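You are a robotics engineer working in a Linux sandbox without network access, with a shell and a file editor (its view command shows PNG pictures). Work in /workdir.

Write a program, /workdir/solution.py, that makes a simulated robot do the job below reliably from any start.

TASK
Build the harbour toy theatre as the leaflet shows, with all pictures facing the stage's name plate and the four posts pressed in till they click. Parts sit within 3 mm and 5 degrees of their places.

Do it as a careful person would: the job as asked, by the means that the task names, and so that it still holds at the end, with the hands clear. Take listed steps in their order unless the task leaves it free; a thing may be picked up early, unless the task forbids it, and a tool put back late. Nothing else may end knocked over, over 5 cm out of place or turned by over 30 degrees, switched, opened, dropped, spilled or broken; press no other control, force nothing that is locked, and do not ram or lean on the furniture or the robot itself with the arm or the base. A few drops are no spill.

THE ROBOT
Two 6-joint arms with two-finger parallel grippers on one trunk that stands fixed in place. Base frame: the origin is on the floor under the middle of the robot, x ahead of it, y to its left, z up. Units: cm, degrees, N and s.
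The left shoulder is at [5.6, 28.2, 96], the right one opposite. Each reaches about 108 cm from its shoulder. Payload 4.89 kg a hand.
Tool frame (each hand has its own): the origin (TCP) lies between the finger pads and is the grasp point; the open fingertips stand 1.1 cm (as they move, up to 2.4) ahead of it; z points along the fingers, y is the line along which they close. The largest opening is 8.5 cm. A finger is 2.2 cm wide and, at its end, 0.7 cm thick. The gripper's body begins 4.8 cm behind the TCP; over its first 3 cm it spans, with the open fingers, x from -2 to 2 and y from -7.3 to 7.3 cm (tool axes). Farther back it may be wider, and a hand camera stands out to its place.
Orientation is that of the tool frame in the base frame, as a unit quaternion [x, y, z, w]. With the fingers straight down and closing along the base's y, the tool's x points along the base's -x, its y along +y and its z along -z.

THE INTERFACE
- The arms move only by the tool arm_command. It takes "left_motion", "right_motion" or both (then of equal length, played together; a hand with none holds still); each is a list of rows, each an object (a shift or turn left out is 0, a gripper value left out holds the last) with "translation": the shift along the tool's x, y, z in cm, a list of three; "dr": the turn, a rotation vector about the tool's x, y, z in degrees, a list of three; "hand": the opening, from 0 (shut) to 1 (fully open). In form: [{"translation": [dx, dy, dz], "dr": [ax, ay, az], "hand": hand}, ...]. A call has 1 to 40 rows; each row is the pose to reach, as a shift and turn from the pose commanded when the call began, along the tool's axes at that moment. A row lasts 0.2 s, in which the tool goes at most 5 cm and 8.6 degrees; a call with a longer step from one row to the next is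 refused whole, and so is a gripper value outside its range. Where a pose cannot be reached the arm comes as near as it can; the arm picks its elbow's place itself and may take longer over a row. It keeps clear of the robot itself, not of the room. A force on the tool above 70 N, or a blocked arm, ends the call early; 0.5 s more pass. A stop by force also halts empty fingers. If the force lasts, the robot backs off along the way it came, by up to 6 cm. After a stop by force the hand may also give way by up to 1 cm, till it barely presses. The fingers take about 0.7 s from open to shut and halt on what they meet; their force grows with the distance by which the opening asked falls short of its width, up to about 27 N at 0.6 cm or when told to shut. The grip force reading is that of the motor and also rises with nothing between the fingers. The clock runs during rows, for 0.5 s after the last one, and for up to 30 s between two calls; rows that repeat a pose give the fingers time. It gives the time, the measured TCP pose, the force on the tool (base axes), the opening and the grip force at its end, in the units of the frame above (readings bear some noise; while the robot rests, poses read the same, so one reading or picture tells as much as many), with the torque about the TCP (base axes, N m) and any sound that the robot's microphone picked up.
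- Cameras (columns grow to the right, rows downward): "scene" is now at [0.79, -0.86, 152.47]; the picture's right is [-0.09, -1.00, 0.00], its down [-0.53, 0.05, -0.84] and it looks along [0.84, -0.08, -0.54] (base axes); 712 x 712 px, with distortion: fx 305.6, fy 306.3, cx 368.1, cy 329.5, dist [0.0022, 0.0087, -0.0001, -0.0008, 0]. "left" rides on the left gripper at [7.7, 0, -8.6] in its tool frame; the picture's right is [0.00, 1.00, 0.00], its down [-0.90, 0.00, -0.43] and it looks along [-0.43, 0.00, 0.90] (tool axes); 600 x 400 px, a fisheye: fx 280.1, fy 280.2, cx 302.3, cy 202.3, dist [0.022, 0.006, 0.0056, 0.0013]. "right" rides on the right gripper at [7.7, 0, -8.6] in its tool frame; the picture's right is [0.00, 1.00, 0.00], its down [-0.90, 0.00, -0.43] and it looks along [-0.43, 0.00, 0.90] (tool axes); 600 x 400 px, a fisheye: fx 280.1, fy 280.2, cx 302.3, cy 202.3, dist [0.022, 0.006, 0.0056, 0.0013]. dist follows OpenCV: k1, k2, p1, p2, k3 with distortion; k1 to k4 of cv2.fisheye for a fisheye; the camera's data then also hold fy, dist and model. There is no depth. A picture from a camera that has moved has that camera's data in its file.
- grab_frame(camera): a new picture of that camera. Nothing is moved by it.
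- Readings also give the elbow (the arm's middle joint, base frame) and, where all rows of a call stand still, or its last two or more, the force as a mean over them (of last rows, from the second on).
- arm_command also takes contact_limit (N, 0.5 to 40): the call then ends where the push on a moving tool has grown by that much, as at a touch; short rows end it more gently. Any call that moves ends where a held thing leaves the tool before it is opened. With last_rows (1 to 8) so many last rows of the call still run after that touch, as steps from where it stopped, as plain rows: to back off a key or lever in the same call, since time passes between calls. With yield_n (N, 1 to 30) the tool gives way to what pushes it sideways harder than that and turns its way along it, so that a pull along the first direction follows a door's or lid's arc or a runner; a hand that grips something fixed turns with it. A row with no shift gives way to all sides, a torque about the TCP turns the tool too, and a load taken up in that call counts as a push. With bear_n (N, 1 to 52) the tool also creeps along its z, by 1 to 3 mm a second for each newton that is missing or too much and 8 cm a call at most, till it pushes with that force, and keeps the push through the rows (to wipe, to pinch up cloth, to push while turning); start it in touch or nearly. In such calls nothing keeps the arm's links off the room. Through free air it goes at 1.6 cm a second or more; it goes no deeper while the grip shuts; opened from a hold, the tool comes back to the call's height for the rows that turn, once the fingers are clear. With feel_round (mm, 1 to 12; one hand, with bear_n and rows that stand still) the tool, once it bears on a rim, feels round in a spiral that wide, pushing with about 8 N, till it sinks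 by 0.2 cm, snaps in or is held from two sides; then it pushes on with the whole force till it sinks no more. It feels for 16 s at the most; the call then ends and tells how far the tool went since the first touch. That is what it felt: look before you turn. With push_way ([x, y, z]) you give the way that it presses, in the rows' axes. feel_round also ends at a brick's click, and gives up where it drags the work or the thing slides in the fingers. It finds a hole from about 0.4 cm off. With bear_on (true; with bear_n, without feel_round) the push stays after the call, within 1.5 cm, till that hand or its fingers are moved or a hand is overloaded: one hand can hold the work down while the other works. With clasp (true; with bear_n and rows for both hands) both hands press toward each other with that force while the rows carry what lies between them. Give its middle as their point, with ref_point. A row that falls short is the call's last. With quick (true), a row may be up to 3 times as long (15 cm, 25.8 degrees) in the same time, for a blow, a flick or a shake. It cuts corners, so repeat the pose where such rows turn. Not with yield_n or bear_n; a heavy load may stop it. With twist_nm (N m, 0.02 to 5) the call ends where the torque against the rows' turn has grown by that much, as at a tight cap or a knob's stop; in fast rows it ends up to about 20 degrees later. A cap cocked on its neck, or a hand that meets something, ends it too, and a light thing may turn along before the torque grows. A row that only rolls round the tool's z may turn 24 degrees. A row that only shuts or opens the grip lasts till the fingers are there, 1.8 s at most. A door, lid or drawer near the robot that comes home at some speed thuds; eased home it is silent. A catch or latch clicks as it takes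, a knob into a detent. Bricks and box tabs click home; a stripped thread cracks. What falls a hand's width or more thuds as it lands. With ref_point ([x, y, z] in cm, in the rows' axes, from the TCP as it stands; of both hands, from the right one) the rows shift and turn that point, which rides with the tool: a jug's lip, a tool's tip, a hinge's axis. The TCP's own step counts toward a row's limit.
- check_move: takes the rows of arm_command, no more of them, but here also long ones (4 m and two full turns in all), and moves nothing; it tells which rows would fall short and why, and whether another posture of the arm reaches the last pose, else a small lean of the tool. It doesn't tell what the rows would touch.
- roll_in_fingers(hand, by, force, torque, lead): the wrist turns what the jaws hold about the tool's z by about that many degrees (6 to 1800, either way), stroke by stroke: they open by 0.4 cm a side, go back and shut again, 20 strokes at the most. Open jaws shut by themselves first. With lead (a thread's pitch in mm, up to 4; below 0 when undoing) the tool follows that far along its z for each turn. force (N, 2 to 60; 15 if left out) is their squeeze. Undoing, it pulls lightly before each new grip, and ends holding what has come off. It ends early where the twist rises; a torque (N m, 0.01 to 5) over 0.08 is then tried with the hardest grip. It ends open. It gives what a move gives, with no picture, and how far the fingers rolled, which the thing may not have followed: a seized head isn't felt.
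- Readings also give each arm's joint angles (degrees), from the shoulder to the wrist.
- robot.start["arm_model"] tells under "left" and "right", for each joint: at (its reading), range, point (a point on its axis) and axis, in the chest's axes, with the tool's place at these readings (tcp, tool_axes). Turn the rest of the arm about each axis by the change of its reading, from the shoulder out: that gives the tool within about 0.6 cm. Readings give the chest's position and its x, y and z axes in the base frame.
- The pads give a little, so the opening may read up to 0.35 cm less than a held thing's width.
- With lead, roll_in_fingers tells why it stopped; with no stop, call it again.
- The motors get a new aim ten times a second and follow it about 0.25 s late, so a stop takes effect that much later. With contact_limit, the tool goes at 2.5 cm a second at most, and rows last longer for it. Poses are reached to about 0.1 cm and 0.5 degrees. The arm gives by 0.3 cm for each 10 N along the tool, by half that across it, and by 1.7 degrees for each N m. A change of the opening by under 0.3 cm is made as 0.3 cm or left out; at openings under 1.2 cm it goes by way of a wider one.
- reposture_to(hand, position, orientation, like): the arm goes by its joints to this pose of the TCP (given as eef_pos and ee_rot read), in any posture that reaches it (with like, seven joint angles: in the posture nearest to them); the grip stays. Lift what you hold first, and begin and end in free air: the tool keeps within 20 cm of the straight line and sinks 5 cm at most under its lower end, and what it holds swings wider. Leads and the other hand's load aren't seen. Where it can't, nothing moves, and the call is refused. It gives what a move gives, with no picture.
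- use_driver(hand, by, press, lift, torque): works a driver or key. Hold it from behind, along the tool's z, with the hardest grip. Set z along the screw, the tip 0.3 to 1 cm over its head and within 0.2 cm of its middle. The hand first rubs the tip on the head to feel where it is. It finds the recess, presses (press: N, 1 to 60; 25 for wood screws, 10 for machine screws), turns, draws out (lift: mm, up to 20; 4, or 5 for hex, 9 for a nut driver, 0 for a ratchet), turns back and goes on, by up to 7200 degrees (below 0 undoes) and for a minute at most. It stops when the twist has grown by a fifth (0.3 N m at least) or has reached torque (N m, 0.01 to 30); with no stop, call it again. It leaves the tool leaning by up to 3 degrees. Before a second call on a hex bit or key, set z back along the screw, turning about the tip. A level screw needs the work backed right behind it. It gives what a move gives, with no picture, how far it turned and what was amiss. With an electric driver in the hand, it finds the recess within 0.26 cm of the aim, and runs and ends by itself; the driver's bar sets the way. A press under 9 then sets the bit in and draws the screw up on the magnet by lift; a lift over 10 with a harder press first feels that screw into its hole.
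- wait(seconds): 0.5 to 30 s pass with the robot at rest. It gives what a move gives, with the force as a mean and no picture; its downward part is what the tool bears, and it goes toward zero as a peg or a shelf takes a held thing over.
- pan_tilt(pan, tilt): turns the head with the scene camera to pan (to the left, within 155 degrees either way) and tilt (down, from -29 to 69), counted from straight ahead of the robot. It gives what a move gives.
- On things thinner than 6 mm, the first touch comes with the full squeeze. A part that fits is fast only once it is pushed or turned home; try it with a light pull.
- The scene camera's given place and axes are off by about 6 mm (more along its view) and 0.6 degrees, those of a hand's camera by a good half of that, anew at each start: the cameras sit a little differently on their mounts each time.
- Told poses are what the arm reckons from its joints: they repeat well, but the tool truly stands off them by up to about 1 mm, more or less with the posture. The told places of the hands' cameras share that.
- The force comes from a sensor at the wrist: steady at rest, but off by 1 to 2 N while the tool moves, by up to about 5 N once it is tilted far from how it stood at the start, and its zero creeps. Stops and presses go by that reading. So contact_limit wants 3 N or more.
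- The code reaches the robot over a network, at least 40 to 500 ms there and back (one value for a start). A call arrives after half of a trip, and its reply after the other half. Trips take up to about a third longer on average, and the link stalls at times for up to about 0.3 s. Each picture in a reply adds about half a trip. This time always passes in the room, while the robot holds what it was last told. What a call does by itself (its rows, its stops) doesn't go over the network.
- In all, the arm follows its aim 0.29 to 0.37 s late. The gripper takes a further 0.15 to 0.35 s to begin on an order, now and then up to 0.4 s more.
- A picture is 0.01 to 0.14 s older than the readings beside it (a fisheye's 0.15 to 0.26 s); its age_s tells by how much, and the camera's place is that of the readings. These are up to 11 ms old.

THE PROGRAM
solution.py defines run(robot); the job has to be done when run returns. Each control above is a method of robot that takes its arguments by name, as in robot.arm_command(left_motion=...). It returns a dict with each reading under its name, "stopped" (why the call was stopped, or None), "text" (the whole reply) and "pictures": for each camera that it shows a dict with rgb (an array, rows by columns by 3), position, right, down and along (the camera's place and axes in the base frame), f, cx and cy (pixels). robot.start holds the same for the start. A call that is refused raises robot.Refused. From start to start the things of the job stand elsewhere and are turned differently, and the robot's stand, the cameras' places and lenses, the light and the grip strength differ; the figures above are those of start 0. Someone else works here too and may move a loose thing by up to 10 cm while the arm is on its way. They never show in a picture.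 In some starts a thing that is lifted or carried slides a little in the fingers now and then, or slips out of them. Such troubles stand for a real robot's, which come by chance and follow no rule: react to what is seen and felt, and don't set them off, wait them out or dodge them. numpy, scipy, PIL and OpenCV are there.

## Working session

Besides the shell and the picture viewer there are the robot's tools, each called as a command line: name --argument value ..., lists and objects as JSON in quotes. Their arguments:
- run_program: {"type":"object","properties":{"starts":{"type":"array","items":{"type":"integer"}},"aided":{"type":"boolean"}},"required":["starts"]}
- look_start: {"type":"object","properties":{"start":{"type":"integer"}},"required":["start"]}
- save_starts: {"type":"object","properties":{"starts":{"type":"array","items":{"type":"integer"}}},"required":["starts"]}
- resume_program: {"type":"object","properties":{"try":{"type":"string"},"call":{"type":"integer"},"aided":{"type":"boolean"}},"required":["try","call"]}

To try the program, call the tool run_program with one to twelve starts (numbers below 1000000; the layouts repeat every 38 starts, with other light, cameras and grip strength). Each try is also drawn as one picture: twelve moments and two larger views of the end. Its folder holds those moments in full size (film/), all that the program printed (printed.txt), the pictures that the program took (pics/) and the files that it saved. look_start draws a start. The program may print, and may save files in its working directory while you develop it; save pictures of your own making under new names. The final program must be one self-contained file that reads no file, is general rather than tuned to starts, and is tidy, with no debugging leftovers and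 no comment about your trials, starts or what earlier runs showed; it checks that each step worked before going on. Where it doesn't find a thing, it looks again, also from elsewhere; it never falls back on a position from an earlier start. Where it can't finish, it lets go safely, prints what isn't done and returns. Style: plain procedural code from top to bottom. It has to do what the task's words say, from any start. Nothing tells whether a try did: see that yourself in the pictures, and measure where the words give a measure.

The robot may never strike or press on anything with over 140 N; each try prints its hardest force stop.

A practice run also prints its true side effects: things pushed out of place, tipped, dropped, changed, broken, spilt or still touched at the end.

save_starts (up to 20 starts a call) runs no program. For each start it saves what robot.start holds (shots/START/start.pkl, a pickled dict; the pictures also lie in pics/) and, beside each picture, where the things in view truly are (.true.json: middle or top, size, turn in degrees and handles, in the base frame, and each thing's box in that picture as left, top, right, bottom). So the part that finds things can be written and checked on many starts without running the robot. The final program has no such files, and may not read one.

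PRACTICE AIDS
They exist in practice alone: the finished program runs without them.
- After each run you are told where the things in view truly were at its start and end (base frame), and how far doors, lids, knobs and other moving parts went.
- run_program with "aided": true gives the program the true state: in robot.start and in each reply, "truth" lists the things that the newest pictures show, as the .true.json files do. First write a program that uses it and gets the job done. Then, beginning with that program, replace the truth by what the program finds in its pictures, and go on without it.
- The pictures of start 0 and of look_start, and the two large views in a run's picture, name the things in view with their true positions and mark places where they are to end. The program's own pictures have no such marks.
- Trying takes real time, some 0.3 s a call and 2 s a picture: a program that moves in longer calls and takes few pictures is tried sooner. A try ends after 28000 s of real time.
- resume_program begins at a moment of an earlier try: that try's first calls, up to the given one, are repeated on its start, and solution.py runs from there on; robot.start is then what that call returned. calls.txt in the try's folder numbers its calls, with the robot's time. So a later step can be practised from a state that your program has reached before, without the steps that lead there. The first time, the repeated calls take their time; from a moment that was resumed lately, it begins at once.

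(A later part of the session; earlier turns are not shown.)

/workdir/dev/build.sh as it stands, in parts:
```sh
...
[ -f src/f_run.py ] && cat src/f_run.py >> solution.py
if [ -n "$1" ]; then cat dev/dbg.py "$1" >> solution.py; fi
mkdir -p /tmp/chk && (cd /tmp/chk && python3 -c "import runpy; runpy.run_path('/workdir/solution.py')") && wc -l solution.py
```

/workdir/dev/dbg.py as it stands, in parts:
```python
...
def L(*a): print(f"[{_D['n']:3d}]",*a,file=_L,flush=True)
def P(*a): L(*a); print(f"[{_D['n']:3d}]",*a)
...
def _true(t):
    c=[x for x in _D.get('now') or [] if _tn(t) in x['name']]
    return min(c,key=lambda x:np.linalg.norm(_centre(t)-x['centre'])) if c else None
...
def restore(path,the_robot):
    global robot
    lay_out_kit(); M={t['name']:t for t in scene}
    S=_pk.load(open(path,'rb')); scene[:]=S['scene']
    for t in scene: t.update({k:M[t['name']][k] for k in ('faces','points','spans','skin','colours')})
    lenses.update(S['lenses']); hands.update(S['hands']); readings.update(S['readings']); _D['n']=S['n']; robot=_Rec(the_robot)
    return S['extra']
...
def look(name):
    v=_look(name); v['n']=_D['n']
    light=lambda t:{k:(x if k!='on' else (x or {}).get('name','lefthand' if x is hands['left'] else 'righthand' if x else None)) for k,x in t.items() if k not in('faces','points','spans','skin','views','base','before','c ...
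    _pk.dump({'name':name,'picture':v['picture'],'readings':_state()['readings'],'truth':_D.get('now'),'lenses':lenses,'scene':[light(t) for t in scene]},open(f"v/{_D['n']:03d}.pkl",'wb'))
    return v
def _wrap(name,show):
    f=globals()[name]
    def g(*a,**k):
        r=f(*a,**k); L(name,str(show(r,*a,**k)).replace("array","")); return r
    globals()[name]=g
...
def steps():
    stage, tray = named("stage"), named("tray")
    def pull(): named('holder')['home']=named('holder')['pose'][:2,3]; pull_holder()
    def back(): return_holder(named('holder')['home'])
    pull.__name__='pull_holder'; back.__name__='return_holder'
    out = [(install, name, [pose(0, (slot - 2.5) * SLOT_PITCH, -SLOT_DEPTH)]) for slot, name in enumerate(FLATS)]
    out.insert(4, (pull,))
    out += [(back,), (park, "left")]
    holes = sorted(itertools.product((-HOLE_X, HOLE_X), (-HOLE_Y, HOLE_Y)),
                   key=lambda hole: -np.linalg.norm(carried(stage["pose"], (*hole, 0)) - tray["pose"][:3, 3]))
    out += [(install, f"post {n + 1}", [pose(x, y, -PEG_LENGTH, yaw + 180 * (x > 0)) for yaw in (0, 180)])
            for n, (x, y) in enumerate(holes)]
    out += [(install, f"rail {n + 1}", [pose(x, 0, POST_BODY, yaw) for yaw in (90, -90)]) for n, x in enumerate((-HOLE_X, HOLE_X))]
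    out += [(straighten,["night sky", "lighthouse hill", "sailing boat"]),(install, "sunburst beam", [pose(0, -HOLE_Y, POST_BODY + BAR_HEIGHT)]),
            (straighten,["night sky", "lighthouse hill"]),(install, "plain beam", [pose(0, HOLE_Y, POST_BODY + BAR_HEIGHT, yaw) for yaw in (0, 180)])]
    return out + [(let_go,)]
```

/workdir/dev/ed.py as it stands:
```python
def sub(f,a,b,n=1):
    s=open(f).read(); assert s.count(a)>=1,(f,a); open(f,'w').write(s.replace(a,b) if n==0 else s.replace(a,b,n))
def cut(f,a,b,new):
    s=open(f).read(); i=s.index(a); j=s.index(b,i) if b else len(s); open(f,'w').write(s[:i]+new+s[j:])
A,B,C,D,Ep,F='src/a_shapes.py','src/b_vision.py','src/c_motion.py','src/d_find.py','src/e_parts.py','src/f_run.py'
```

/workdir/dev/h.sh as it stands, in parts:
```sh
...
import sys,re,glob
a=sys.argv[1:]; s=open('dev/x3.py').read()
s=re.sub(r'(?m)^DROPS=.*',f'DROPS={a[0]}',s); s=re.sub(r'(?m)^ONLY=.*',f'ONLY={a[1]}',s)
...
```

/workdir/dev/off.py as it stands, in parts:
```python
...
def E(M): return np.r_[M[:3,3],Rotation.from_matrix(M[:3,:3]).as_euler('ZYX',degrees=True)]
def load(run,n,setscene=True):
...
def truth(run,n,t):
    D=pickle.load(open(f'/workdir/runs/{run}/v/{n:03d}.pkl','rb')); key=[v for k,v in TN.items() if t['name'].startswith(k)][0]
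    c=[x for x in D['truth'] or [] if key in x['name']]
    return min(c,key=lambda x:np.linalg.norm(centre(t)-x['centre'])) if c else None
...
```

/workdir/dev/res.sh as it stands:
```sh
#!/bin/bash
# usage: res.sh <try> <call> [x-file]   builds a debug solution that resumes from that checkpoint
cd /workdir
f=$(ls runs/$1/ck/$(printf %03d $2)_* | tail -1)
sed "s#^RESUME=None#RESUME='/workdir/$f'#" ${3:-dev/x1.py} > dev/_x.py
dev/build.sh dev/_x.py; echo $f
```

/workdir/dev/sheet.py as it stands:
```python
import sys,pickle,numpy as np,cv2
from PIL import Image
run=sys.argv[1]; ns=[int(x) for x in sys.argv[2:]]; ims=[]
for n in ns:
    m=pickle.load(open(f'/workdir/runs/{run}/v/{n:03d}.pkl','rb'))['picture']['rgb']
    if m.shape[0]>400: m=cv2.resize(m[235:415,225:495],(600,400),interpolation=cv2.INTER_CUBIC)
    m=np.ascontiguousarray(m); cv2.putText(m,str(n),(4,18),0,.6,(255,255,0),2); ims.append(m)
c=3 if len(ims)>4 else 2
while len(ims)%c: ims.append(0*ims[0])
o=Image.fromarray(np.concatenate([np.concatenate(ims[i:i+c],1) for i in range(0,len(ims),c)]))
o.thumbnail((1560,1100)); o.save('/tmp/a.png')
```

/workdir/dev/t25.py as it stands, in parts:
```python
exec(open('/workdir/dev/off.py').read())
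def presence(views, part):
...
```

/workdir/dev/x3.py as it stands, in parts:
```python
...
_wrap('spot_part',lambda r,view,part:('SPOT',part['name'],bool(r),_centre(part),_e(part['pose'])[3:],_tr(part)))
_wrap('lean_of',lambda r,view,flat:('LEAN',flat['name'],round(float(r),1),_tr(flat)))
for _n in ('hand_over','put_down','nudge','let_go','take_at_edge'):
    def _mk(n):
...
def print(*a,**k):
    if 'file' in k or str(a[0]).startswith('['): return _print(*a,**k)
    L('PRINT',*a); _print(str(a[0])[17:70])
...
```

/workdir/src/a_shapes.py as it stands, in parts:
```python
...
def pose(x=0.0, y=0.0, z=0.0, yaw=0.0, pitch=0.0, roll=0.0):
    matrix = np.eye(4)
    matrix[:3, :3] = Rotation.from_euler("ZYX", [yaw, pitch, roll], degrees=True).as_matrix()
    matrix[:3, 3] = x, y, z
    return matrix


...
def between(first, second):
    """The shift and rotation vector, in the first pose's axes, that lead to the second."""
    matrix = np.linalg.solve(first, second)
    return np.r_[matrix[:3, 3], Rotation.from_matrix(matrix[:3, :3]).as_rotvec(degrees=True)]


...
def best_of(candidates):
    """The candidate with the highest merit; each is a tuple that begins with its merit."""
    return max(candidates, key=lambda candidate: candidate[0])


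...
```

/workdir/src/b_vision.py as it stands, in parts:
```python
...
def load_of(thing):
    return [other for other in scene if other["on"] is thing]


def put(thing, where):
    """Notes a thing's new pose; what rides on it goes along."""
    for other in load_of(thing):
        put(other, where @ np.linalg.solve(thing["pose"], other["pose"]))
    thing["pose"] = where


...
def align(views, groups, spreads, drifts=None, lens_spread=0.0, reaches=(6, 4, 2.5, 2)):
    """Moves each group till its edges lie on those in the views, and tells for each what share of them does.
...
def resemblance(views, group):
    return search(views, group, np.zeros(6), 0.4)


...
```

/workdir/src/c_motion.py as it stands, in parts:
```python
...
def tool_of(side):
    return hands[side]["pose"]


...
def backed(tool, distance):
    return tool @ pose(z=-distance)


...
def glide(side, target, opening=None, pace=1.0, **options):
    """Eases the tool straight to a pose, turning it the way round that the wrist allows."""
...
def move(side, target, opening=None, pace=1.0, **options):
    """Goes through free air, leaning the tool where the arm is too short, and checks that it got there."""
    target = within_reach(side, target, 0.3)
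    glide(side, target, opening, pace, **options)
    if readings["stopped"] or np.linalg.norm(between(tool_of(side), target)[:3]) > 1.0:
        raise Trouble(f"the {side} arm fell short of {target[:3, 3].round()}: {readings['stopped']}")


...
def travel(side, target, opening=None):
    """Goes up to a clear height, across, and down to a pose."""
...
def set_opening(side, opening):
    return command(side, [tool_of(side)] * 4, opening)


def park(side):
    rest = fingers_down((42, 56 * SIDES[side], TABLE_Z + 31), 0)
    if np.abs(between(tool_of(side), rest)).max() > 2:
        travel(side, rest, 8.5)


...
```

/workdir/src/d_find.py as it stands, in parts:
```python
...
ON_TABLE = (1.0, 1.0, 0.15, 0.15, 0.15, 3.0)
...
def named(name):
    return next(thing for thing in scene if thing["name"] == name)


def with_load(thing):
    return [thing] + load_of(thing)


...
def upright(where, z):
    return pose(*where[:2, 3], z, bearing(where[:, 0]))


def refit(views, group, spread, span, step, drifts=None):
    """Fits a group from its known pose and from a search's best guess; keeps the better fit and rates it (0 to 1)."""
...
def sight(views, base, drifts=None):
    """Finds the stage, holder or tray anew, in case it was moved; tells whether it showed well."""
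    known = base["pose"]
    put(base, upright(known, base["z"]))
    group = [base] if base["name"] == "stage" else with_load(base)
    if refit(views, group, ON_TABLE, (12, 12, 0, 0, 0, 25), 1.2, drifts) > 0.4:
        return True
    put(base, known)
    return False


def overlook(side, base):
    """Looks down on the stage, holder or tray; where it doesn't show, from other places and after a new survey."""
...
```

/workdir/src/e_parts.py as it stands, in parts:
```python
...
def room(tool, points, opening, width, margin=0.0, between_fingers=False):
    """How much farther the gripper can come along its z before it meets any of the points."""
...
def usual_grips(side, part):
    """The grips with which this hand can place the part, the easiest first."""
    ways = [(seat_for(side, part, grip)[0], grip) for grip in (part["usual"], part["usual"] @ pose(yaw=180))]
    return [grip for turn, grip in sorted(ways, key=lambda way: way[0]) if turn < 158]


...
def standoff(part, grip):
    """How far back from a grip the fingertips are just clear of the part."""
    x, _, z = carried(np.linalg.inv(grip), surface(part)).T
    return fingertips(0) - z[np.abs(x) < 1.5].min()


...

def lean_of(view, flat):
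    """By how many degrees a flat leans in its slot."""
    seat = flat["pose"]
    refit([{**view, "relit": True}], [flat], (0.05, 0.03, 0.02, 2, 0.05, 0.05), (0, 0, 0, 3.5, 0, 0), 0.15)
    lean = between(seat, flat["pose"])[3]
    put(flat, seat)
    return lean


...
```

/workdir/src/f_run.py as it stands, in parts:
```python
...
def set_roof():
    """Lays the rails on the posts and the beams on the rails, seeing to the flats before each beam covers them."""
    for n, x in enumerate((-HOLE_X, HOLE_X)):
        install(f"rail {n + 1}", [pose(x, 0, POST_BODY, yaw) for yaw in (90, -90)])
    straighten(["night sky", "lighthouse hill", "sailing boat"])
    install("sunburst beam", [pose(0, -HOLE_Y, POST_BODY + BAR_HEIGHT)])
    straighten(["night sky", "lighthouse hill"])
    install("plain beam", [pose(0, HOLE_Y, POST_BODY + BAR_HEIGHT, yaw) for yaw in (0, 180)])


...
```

resume_program --try "036_start92" --call 477 --aided true

```text
start 92: the program ran to its end; ended at 1272 s after 48 calls; force stops 0; side effects: theatre sky is still touched; picture: runs/037_start92/film.png
truly, at the start (base frame, cm): toy theatre stage middle [79.6, -2.2, 75.0], turned 30.0 degrees; low wave flat middle [80.7, 25.3, 76.8], turned -97.0 degrees; sailing boat flat middle [87.6, 24.4, 80.5], turned -97.0 degrees; high wave flat middle [77.2, 25.7, 78.0], turned -97.0 degrees; harbour houses flat middle [84.1, 24.8, 79.9], turned -97.0 degrees; lighthouse hill flat middle [91.1, 23.9, 81.7], turned -97.0 degrees; night sky flat middle [94.6, 23.5, 82.4], turned -97.0 degrees; blue side rail middle [81.9, -30.4, 74.8], turned -94.0 degrees; blue side rail middle [86.7, -34.6, 74.8], turned -92.0 degrees; plain back beam middle [91.7, -32.9, 74.8], turned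 -93.0 degrees; sunburst front beam middle [96.7, -33.2, 76.6], turned -93.0 degrees; red theatre post middle [76.8, -23.1, 83.7], turned -93.0 degrees; red theatre post middle [76.5, -29.1, 83.7], turned -93.0 degrees; red theatre post middle [76.2, -35.1, 83.7], turned -93.0 degrees; red theatre post middle [75.9, -41.1, 83.7], turned -93.0 degrees; theatre frame tray middle [86.4, -32.6, 74.8], turned -93.0 degrees
truly, at the end (base frame, cm): toy theatre stage middle [65.1, -3.1, 75.0], turned 29.0 degrees; low wave flat middle [67.6, -7.7, 77.0], turned 29.0 degrees; sailing boat flat middle [66.6, -5.9, 80.7], turned 29.0 degrees; high wave flat middle [65.6, -4.0, 78.2], turned 29.0 degrees; harbour houses flat middle [64.6, -2.2, 80.1], turned 29.0 degrees; lighthouse hill flat middle [63.6, -0.4, 81.9], turned 29.0 degrees; night sky flat middle [62.6, 1.5, 82.6], turned 29.0 degrees; blue side rail middle [55.9, -8.1, 91.5], turned -61.0 degrees; blue side rail middle [74.3, 2.0, 91.5], turned -61.0 degrees; plain back beam middle [91.8, -32.9, 74.8], turned -93.0 degrees; sunburst front beam middle [96.8, -33.2, 76.6], turned -93.0 degrees; red theatre post middle [53.1, -3.1, 84.1], turned 20.0 degrees; red theatre post middle [71.5, 7.0, 84.1], turned 29.0 degrees; red theatre post middle [58.6, -13.3, 84.1], turned 29.0 degrees; red theatre post middle [77.1, -3.2, 84.1], turned 29.0 degrees; scenery holder middle [85.7, 24.6, 74.9], turned -97.0 degrees
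[525] Trouble('the left arm fell short of [58. -3. 94.]: None')
```

```bash
cd /workdir && cut -c1-250 runs/037_start92/log.txt | grep -v TRUTHMOVE | sed -n '1,60p' | grep -v "w 8.[45].    t" | cut -c1-220
```

```text
[481] SHOT asis -10 481 [('low wave', 0), ('sailing boat', 0), ('high wave', 0), ('harbour houses', 0), ('lighthouse hill', 0), ('night sky', 3)]
[483] SHOT asis -15 483 [('low wave', 0), ('sailing boat', 0), ('high wave', 0), ('harbour houses', 0), ('lighthouse hill', 0), ('night sky', 3)]
[485] SHOT asis -20 485 [('low wave', 0), ('sailing boat', 0), ('high wave', 0), ('harbour houses', 0), ('lighthouse hill', 0), ('night sky', 3)]
[488] arm_command l {'contact_limit': 5} [62.59, 1.49, 91.41] F [0.85, 0.56, 0.42] w 2.39    t 1207.0
[495] arm_command l {'contact_limit': 5} [58.56, -3.15, 90.06] F [0.91, 0.39, 0.14] w 2.25    t 1220.4
[502] arm_command l {'contact_limit': 5} [64.29, -7.14, 87.54] F [0.52, 0.59, -0.13] w 1.91    t 1233.8
[508] SHOT 0.75 -10 508 [('low wave', 0), ('sailing boat', 0), ('high wave', 0), ('harbour houses', 0), ('lighthouse hill', 2), ('night sky', 3)]
[510] SHOT 0.75 -15 510 [('low wave', 0), ('sailing boat', 0), ('high wave', 0), ('harbour houses', 0), ('lighthouse hill', 2), ('night sky', 3)]
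[512] SHOT 0.75 -20 512 [('low wave', 0), ('sailing boat', 0), ('high wave', 0), ('harbour houses', 0), ('lighthouse hill', 2), ('night sky', 3)]
[515] arm_command l {'contact_limit': 5} [62.58, 1.47, 91.42] F [0.77, 0.61, 0.04] w 2.35    t 1254.2
[522] arm_command l {'contact_limit': 5} [58.63, -3.09, 92.78] F [1.0, 0.9, 1.6] w 2.25 stopped in row 1 (left hand): the force on the tool changed by as much as w   t 1266.4
[525] Traceback (most recent call last):
  File "solution.py", line 1928, in run
    for n in ("night sky", "lighthouse hill", "sailing boat"): tip(n,aside*(-1 if n[0]=='l' else 1))
                                                               ~~~^^^^^^^^^^^^^^^^^^^^^^^^^^^^^^^^^^
  File "solution.py", line 1923, in tip
    command('left',[tool]*4); move('left',backed(tool,4),pace=.5)
                              ~~~~^^^^^^^^^^^^^^^^^^^^^^^^^^^^^^^
  File "solution.py", line 779, in move
    raise Trouble(f"the {side} arm fell short of {target[:3, 3].round()}: {readings['stopped']}")
<run_path>.Trouble: the left arm fell short of [58. -3. 94.]: None

[525] Trouble('the left arm fell short of [58. -3. 94.]: None')
```

```bash
cd /workdir && rm /tmp/a.png; python3 dev/sheet.py 037_start92 481 485 508 512; python3 - <<'P'
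import pickle,glob,os
for r in sorted(glob.glob('runs/0[1-3]*')):
    if r[5:8] in ('021','029','030','031','032','035','037'): continue
    last={}; out=[]
    for f in sorted(glob.glob(r+'/v/*.pkl')):
        try: T=pickle.load(open(f,'rb')).get('truth') or []
        except Exception: continue
        for t in T:
            if 'flat' in t['name'] and t['centre'][0]<76 and abs(t['centre'][1])<14 and t['centre'][2]<83 and 'tilt' in t:
                k=t['name'][:5]; v=t['tilt']>=2
                if v!=last.get(k,False): out.append(f"{f[-7:-4]}:{k}={t['tilt']}")
                last[k]=v
    if last: print(r[5:],len(last),f[-7:-4],' '.join(out))
P
```

```text
018_start0 6 438 120:saili=3 126:saili=1
018_start1 6 432 
018_start3 6 464 
018_start4 4 204 199:saili=5 202:harbo=3
018_start5 6 372 
018_start6 6 489 149:high =4 155:high =1 161:high =3 167:high =1 173:high =3 177:high =0
018_start7 6 478 154:saili=3 314:saili=0
018_start8 2 141 
019_start10 1 115 
019_start11 6 482 252:night=3
019_start12 6 375 276:night=3
019_start13 5 235 
019_start14 6 464 
019_start15 6 386 
019_start16 6 475 
019_start17 6 465 241:night=3
019_start18 6 430 
019_start19 6 461 
019_start20 5 230 
019_start9 6 466 240:night=2
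020_start12 6 534 405:night=3 450:saili=3 450:harbo=3
020_start13 6 533 
020_start15 6 517 
023_start24 6 455 
025_start63 3 170 090:low w=2 093:low w=0
026_start40 2 683 
026_start5 6 488 
036_start40 6 536 092:low w=4 095:low w=0
036_start78 6 542 
036_start85 6 522 
036_start92 6 578 098:low w=5 101:low w=1 333:night=3 527:night=0
```

View /tmp/a.png

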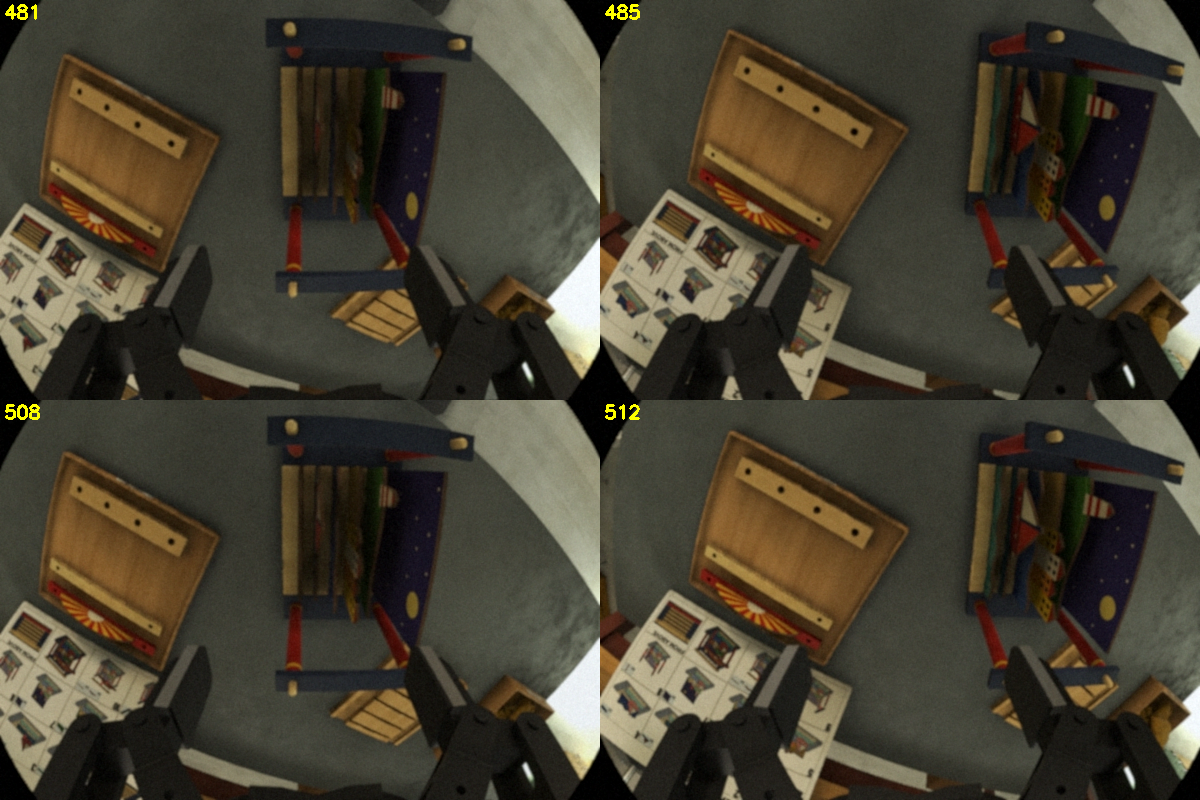

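```bash
cd /workdir && cat > dev/t26.py <<'P'
exec(open('/workdir/dev/off.py').read())
def lean2(view, flat):
    seat, fits = flat["pose"], []
    for lean in (0, -2.5, 2.5):
        put(flat, seat @ pose(roll=lean))
        share = align([view], [[flat]], [(0.05, 0.03, 0.02, 1.5, 0.05, 0.05)], reaches=(4, 3, 2.5, 2))[0]
        fits.append((share + resemblance([view], [flat]), between(seat, flat["pose"])[3]))
    put(flat, seat)
    return fits
for n in map(int,sys.argv[2:]):
    v=load(sys.argv[1],n); st=named('stage'); v['relit']=True
    frame=[st]+[p for p in load_of(st) if p['kind']!='flat']
    put(st,upright(st['pose'],st['z']))
    r=refit([v],frame,ON_TABLE,(12,12,0,0,0,25),1.2); print(n,round(r,2),E(st['pose']))
    for name in ('night sky','lighthouse hill','sailing boat','harbour houses'):
        f=lean2(v,named(name)); T=truth(sys.argv[1],n,named(name)); print('  ',name[:5],np.array(f).T,round(best_of(f)[1],1),'old',round(lean_of(v,named(name)),1),'true',T and T['tilt'])
P
python3 dev/t26.py 037_start92 481 483 485 508 510 512 | tr -d '\n' | sed -E 's/true ([0-9]|None)/true \1\n/g; s/\]   night/]\n   night/g'
```

```text
481 0.64 [65.12 -3.19 76.12 28.68  0.14 -0.23]
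   night [[ 1.77  1.77  0.16] [-3.08 -3.1   2.48]] -3.1 old -3.1 true 3
   light [[ 1.3   0.9   1.28] [ 0.06 -2.8   0.08]] 0.1 old 0.1 true 0
   saili [[ 0.4   0.47  0.  ] [ 0.59 -0.5   2.5 ]] -0.5 old 0.7 true 0
   harbo [[ 1.37  0.79  1.14] [-0.16 -2.78  0.26]] -0.2 old -0.2 true 0
483 0.68 [65.1  -3.22 76.09 28.71  0.18 -0.22]
   night [[ 1.61  1.73  0.52] [-3.24 -3.26 -0.28]] -3.3 old -3.2 true 3
   light [[ 1.44  1.44  1.47] [-0.06 -0.11 -0.01]] -0.0 old -0.1 true 0
   saili [[ 1.34  1.33  1.34] [-0.26 -0.36 -0.18]] -0.3 old -0.3 true 0
   harbo [[ 1.36  1.    1.36] [-0.24 -2.63 -0.1 ]] -0.2 old -0.2 true 0
485 0.7 [65.14 -3.25 76.1  28.82  0.17 -0.28]
   night [[ 1.73  1.73  0.34] [-3.39 -3.42  1.7 ]] -3.4 old -3.4 true 3
   light [[ 1.38  1.35  0.1 ] [-0.19 -0.35  2.78]] -0.2 old -0.2 true 0
   saili [[ 1.52  1.51  1.5 ] [-0.39 -0.52 -0.22]] -0.4 old -0.4 true 0
   harbo [[ 1.49  1.15  1.49] [-0.44 -2.33 -0.25]] -0.2 old -0.4 true 0
508 0.64 [65.11 -3.21 76.09 28.67  0.18 -0.22]
   night [[ 1.79  1.79  0.16] [-3.14 -3.16  2.49]] -3.2 old -3.1 true 3
   light [[ 0.81  0.59  1.25] [-0.17 -1.25  2.29]] 2.3 old 2.3 true 2
   saili [[ 0.39  0.38  0.  ] [ 0.01 -1.57  2.5 ]] 0.0 old 0.0 true 0
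   harbo [[ 1.07  0.77  1.06] [ 0.08 -2.11  0.61]] 0.1 old -0.1 true 0
510 0.69 [65.14 -3.17 76.11 28.71  0.17 -0.2 ]
   night [[ 1.7   1.72  0.74] [-3.2  -3.23 -0.48]] -3.2 old -3.2 true 3
   light [[ 1.43  0.84  1.44] [ 2.2  -2.08  2.26]] 2.3 old 2.2 true 2
   saili [[ 1.38  1.39  1.37] [-0.34 -0.45 -0.25]] -0.4 old -0.4 true 0
   harbo [[ 1.39  1.01  1.35] [-0.38 -2.81 -0.24]] -0.4 old -0.4 true 0
512 0.71 [65.17 -3.24 76.09 28.85  0.19 -0.23]
   night [[ 1.76  1.76  0.29] [-3.42 -3.45  1.94]] -3.4 old -3.4 true 3
   light [[ 1.45  0.79  1.45] [ 1.8  -4.11  1.87]] 1.8 old 1.8 true 2
   saili [[ 1.46  1.46  1.52] [-0.48 -0.6  -0.5 ]] -0.5 old -0.5 true 0
   harbo [[ 1.43  1.19  1.4 ] [-0.51 -1.3  -0.42]] -0.5 old -0.5 true 0
```

```bash
cd /workdir && python3 - <<'P'
exec(open('dev/ed.py').read())
sub(D,'''    group = [base] if base["name"] == "stage" else with_load(base)
''','''    group = [thing for thing in with_load(base) if base["name"] != "stage" or thing.get("kind") != "flat"]
''')
cut(Ep,"def lean_of(",None,'''def leans_of(flats):
    """By how many degrees each flat leans forward in its slot, as seen from above the stage's front."""
    stage, sky, leans = named("stage"), named("night sky"), []
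    for _ in range(3):
        travel("left", backed(sky["pose"] @ pose(y=-17) @ usual_grips("left", sky)[0], 15), 8.5)
        views = [{**look("left"), "relit": True}]
        if sight(views, stage):
            break
        overlook("left", stage)
    for flat in flats:
        seat = flat["pose"]
        refit(views, [flat], (0.05, 0.03, 0.02, 2, 0.05, 0.05), (0, 0, 0, 3.5, 0, 0), 0.15)
        leans.append(np.clip(between(seat, flat["pose"])[3], -3, 3))
        put(flat, seat)
    return leans


def tip(flat, lean, goal):
    """Closes the fingers loosely round the top of a flat in its slot, and takes it from one lean to another."""
    grip = usual_grips("left", flat)[0]
    grip = backed(grip, standoff(flat, grip) - 1.2)
    start, end = (flat["pose"] @ pose(y=-(grip[2, 3] - 1.2) * np.radians(angle)) @ grip for angle in (lean, goal))
    travel("left", backed(start, 2.5), flat["thickness"] + 1.0)
    if not glide("left", start, contact_limit=5)["stopped"]:
        set_opening("left", flat["thickness"] + 0.35)
        glide("left", end, pace=0.2)
    move("left", backed(tool_of("left"), 4), pace=0.5)


def straighten(names):
    """Stands those of the tall flats upright that lean; the last is tipped back if the one before it lacks room."""
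    flats = [named(name) for name in names]
    park("right")
    for attempt in range(5):
        leans = leans_of(flats)
        if np.abs(leans).max() < 1.4:
            break
        if leans[-2] < -1.4 < leans[-1]:
            tip(flats[-1], leans[-1], -2.5)
            leans[-1] = -3
        for flat, lean in zip(flats, leans):
            if abs(lean) > 1.4:
                tip(flat, lean, -np.sign(lean) * (0.5 + 0.2 * attempt))
    else:
        print("A flat may still lean in its slot.")
    park("left")
''')
sub(F,'straighten(["night sky", "lighthouse hill", "sailing boat"])','straighten(["sailing boat", "harbour houses", "lighthouse hill", "night sky"])')
sub(F,'straighten(["night sky", "lighthouse hill"])','straighten(["lighthouse hill", "night sky"])')
sub('dev/dbg.py','["night sky", "lighthouse hill", "sailing boat"]','["sailing boat", "harbour houses", "lighthouse hill", "night sky"]')
sub('dev/dbg.py','["night sky", "lighthouse hill"]','["lighthouse hill", "night sky"]')
cut('dev/x3.py',"_wrap('lean_of'","for _n in ('hand_over'","_wrap('leans_of',lambda r,flats:('LEAN',np.round(r,1),'true',[(_true(f) or {}).get('tilt') for f in flats]))\n")
P
cat > dev/x6.py <<'P'
RESUME=None
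_wrap('leans_of',lambda r,flats:(P('LEAN',np.round(r,1),'true',[(_true(f) or {}).get('tilt') for f in flats])))
def run(r):
    try:
        i=restore(RESUME,r); park('right'); names=steps()[i][1]; flats=[named(n) for n in names]
        for goals in ((3,3,3,3),(-3,-3,-3,-3),(-3,3,3,-3),(3,-3,-3,0)):
            goals=goals[-len(flats):]; leans=leans_of(flats); o=list(zip(flats,leans,goals))
            if goals[-2]<0: o=o[::-1]
            if goals[-2]<0 and goals[-1]==0: o=[(flats[-1],leans[-1],-3)]+o[1:]+[(flats[-1],-3,.5)]
            for f,l,g in o: tip(f,l,g)
            P('--',goals); straighten(names)
    except Exception as e: L(_tb.format_exc()); P(repr(e)[:200])
P
dev/res.sh 036_start92 477 dev/x6.py
```

```text
1935 solution.py
runs/036_start92/ck/477_15_straighten.pkl
```

resume_program --try "036_start92" --call 477 --aided true

```text
start 92: the program ran to its end; ended at 1663 s after 223 calls; force stops 0; side effects: none; picture: runs/038_start92/film.png
truly, at the start (base frame, cm): toy theatre stage middle [79.6, -2.2, 75.0], turned 30.0 degrees; low wave flat middle [80.7, 25.3, 76.8], turned -97.0 degrees; sailing boat flat middle [87.6, 24.4, 80.5], turned -97.0 degrees; high wave flat middle [77.2, 25.7, 78.0], turned -97.0 degrees; harbour houses flat middle [84.1, 24.8, 79.9], turned -97.0 degrees; lighthouse hill flat middle [91.1, 23.9, 81.7], turned -97.0 degrees; night sky flat middle [94.6, 23.5, 82.4], turned -97.0 degrees; blue side rail middle [81.9, -30.4, 74.8], turned -94.0 degrees; blue side rail middle [86.7, -34.6, 74.8], turned -92.0 degrees; plain back beam middle [91.7, -32.9, 74.8], turned -93.0 degrees; sunburst front beam middle [96.7, -33.2, 76.6], turned -93.0 degrees; red theatre post middle [76.8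, -23.1, 83.7], turned -93.0 degrees; red theatre post middle [76.5, -29.1, 83.7], turned -93.0 degrees; red theatre post middle [76.2, -35.1, 83.7], turned -93.0 degrees; red theatre post middle [75.9, -41.1, 83.7], turned -93.0 degrees; theatre frame tray middle [86.4, -32.6, 74.8], turned -93.0 degrees
truly, at the end (base frame, cm): toy theatre stage middle [65.0, -2.8, 75.0], turned 30.0 degrees; low wave flat middle [67.6, -7.3, 77.0], turned 30.0 degrees; sailing boat flat middle [66.6, -5.5, 80.7], turned 30.0 degrees; high wave flat middle [65.6, -3.7, 78.2], turned 30.0 degrees; harbour houses flat middle [64.5, -1.9, 80.1], turned 30.0 degrees; lighthouse hill flat middle [63.5, -0.1, 81.9], turned 30.0 degrees; night sky flat middle [62.5, 1.8, 82.6], turned 30.0 degrees; blue side rail middle [55.9, -7.9, 91.5], turned -60.0 degrees; blue side rail middle [74.2, 2.5, 91.5], turned -60.0 degrees; plain back beam middle [91.8, -32.9, 74.8], turned -93.0 degrees; sunburst front beam middle [96.8, -33.2, 76.6], turned -93.0 degrees; red theatre post middle [53.0, -2.9, 84.1], turned 21.0 degrees; red theatre post middle [71.3, 7.4, 84.1], turned 30.0 degrees; red theatre post middle [58.7, -13.0, 84.1], turned 30.0 degrees; red theatre post middle [77.0, -2.6, 84.1], turned 30.0 degrees
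[481] LEAN [-0.2 -0.2 -0.1 -3. ] true [0, 0, 0, 3]
[508] -- (3, 3, 3, 3)
[511] LEAN [-0.3 -0.1  2.4  3. ] true [0, 0, 2, 3]
[525] LEAN [-0.2 -0.2 -0.1 -3. ] true [0, 0, 0, 3]
[534] LEAN [-0.3 -0.3 -0.   0.1] true [0, 0, 0, 0]
[537] LEAN [-0.2 -0.2  0.   0.1] true [0, 0, 0, 0]
[564] -- (-3, -3, -3, -3)
[567] LEAN [-0.4 -0.2 -3.  -3. ] true [0, 0, 3, 3]
[583] LEAN [-0.3 -0.3  0.1  0.1] true [0, 0, 0, 0]
[586] LEAN [-0.3 -0.2  0.   0.1] true [0, 0, 0, 0]
[611] -- (-3, 3, 3, -3)
[613] LEAN [-0.1 -0.3  2.5 -3. ] true [0, 0, 3, 3]
[629] LEAN [-0.4 -0.2 -0.1  0. ] true [0, 0, 0, 0]
[632] LEAN [-0.2 -0.2 -0.  -0. ] true [0, 0, 0, 0]
[666] -- (3, -3, -3, 0)
[669] LEAN [ 2.9 -0.1 -3.  -0.1] true [3, 0, 3, 0]
[699] LEAN [-0.4 -0.3  0.1  0.1] true [0, 0, 0, 0]
```

```bash
cd /workdir && ls && wc -l src/*.py && cp -r src src_038 && ls runs | tail -20
```

```text
__pycache__
dev
pics
runs
shots
solution.py
src
src_019
src_021
src_024
start0
  259 src/a_shapes.py
  397 src/b_vision.py
  159 src/c_motion.py
  391 src/d_find.py
  555 src/e_parts.py
   65 src/f_run.py
 1826 total
027_start7
028_start43
028_start78
028_start84
028_start85
028_start92
028_start93
029_start85
030_start85
031_start85
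032_start85
033_start0
034_start0
035_start85
036_start40
036_start78
036_start85
036_start92
037_start92
038_start92
```

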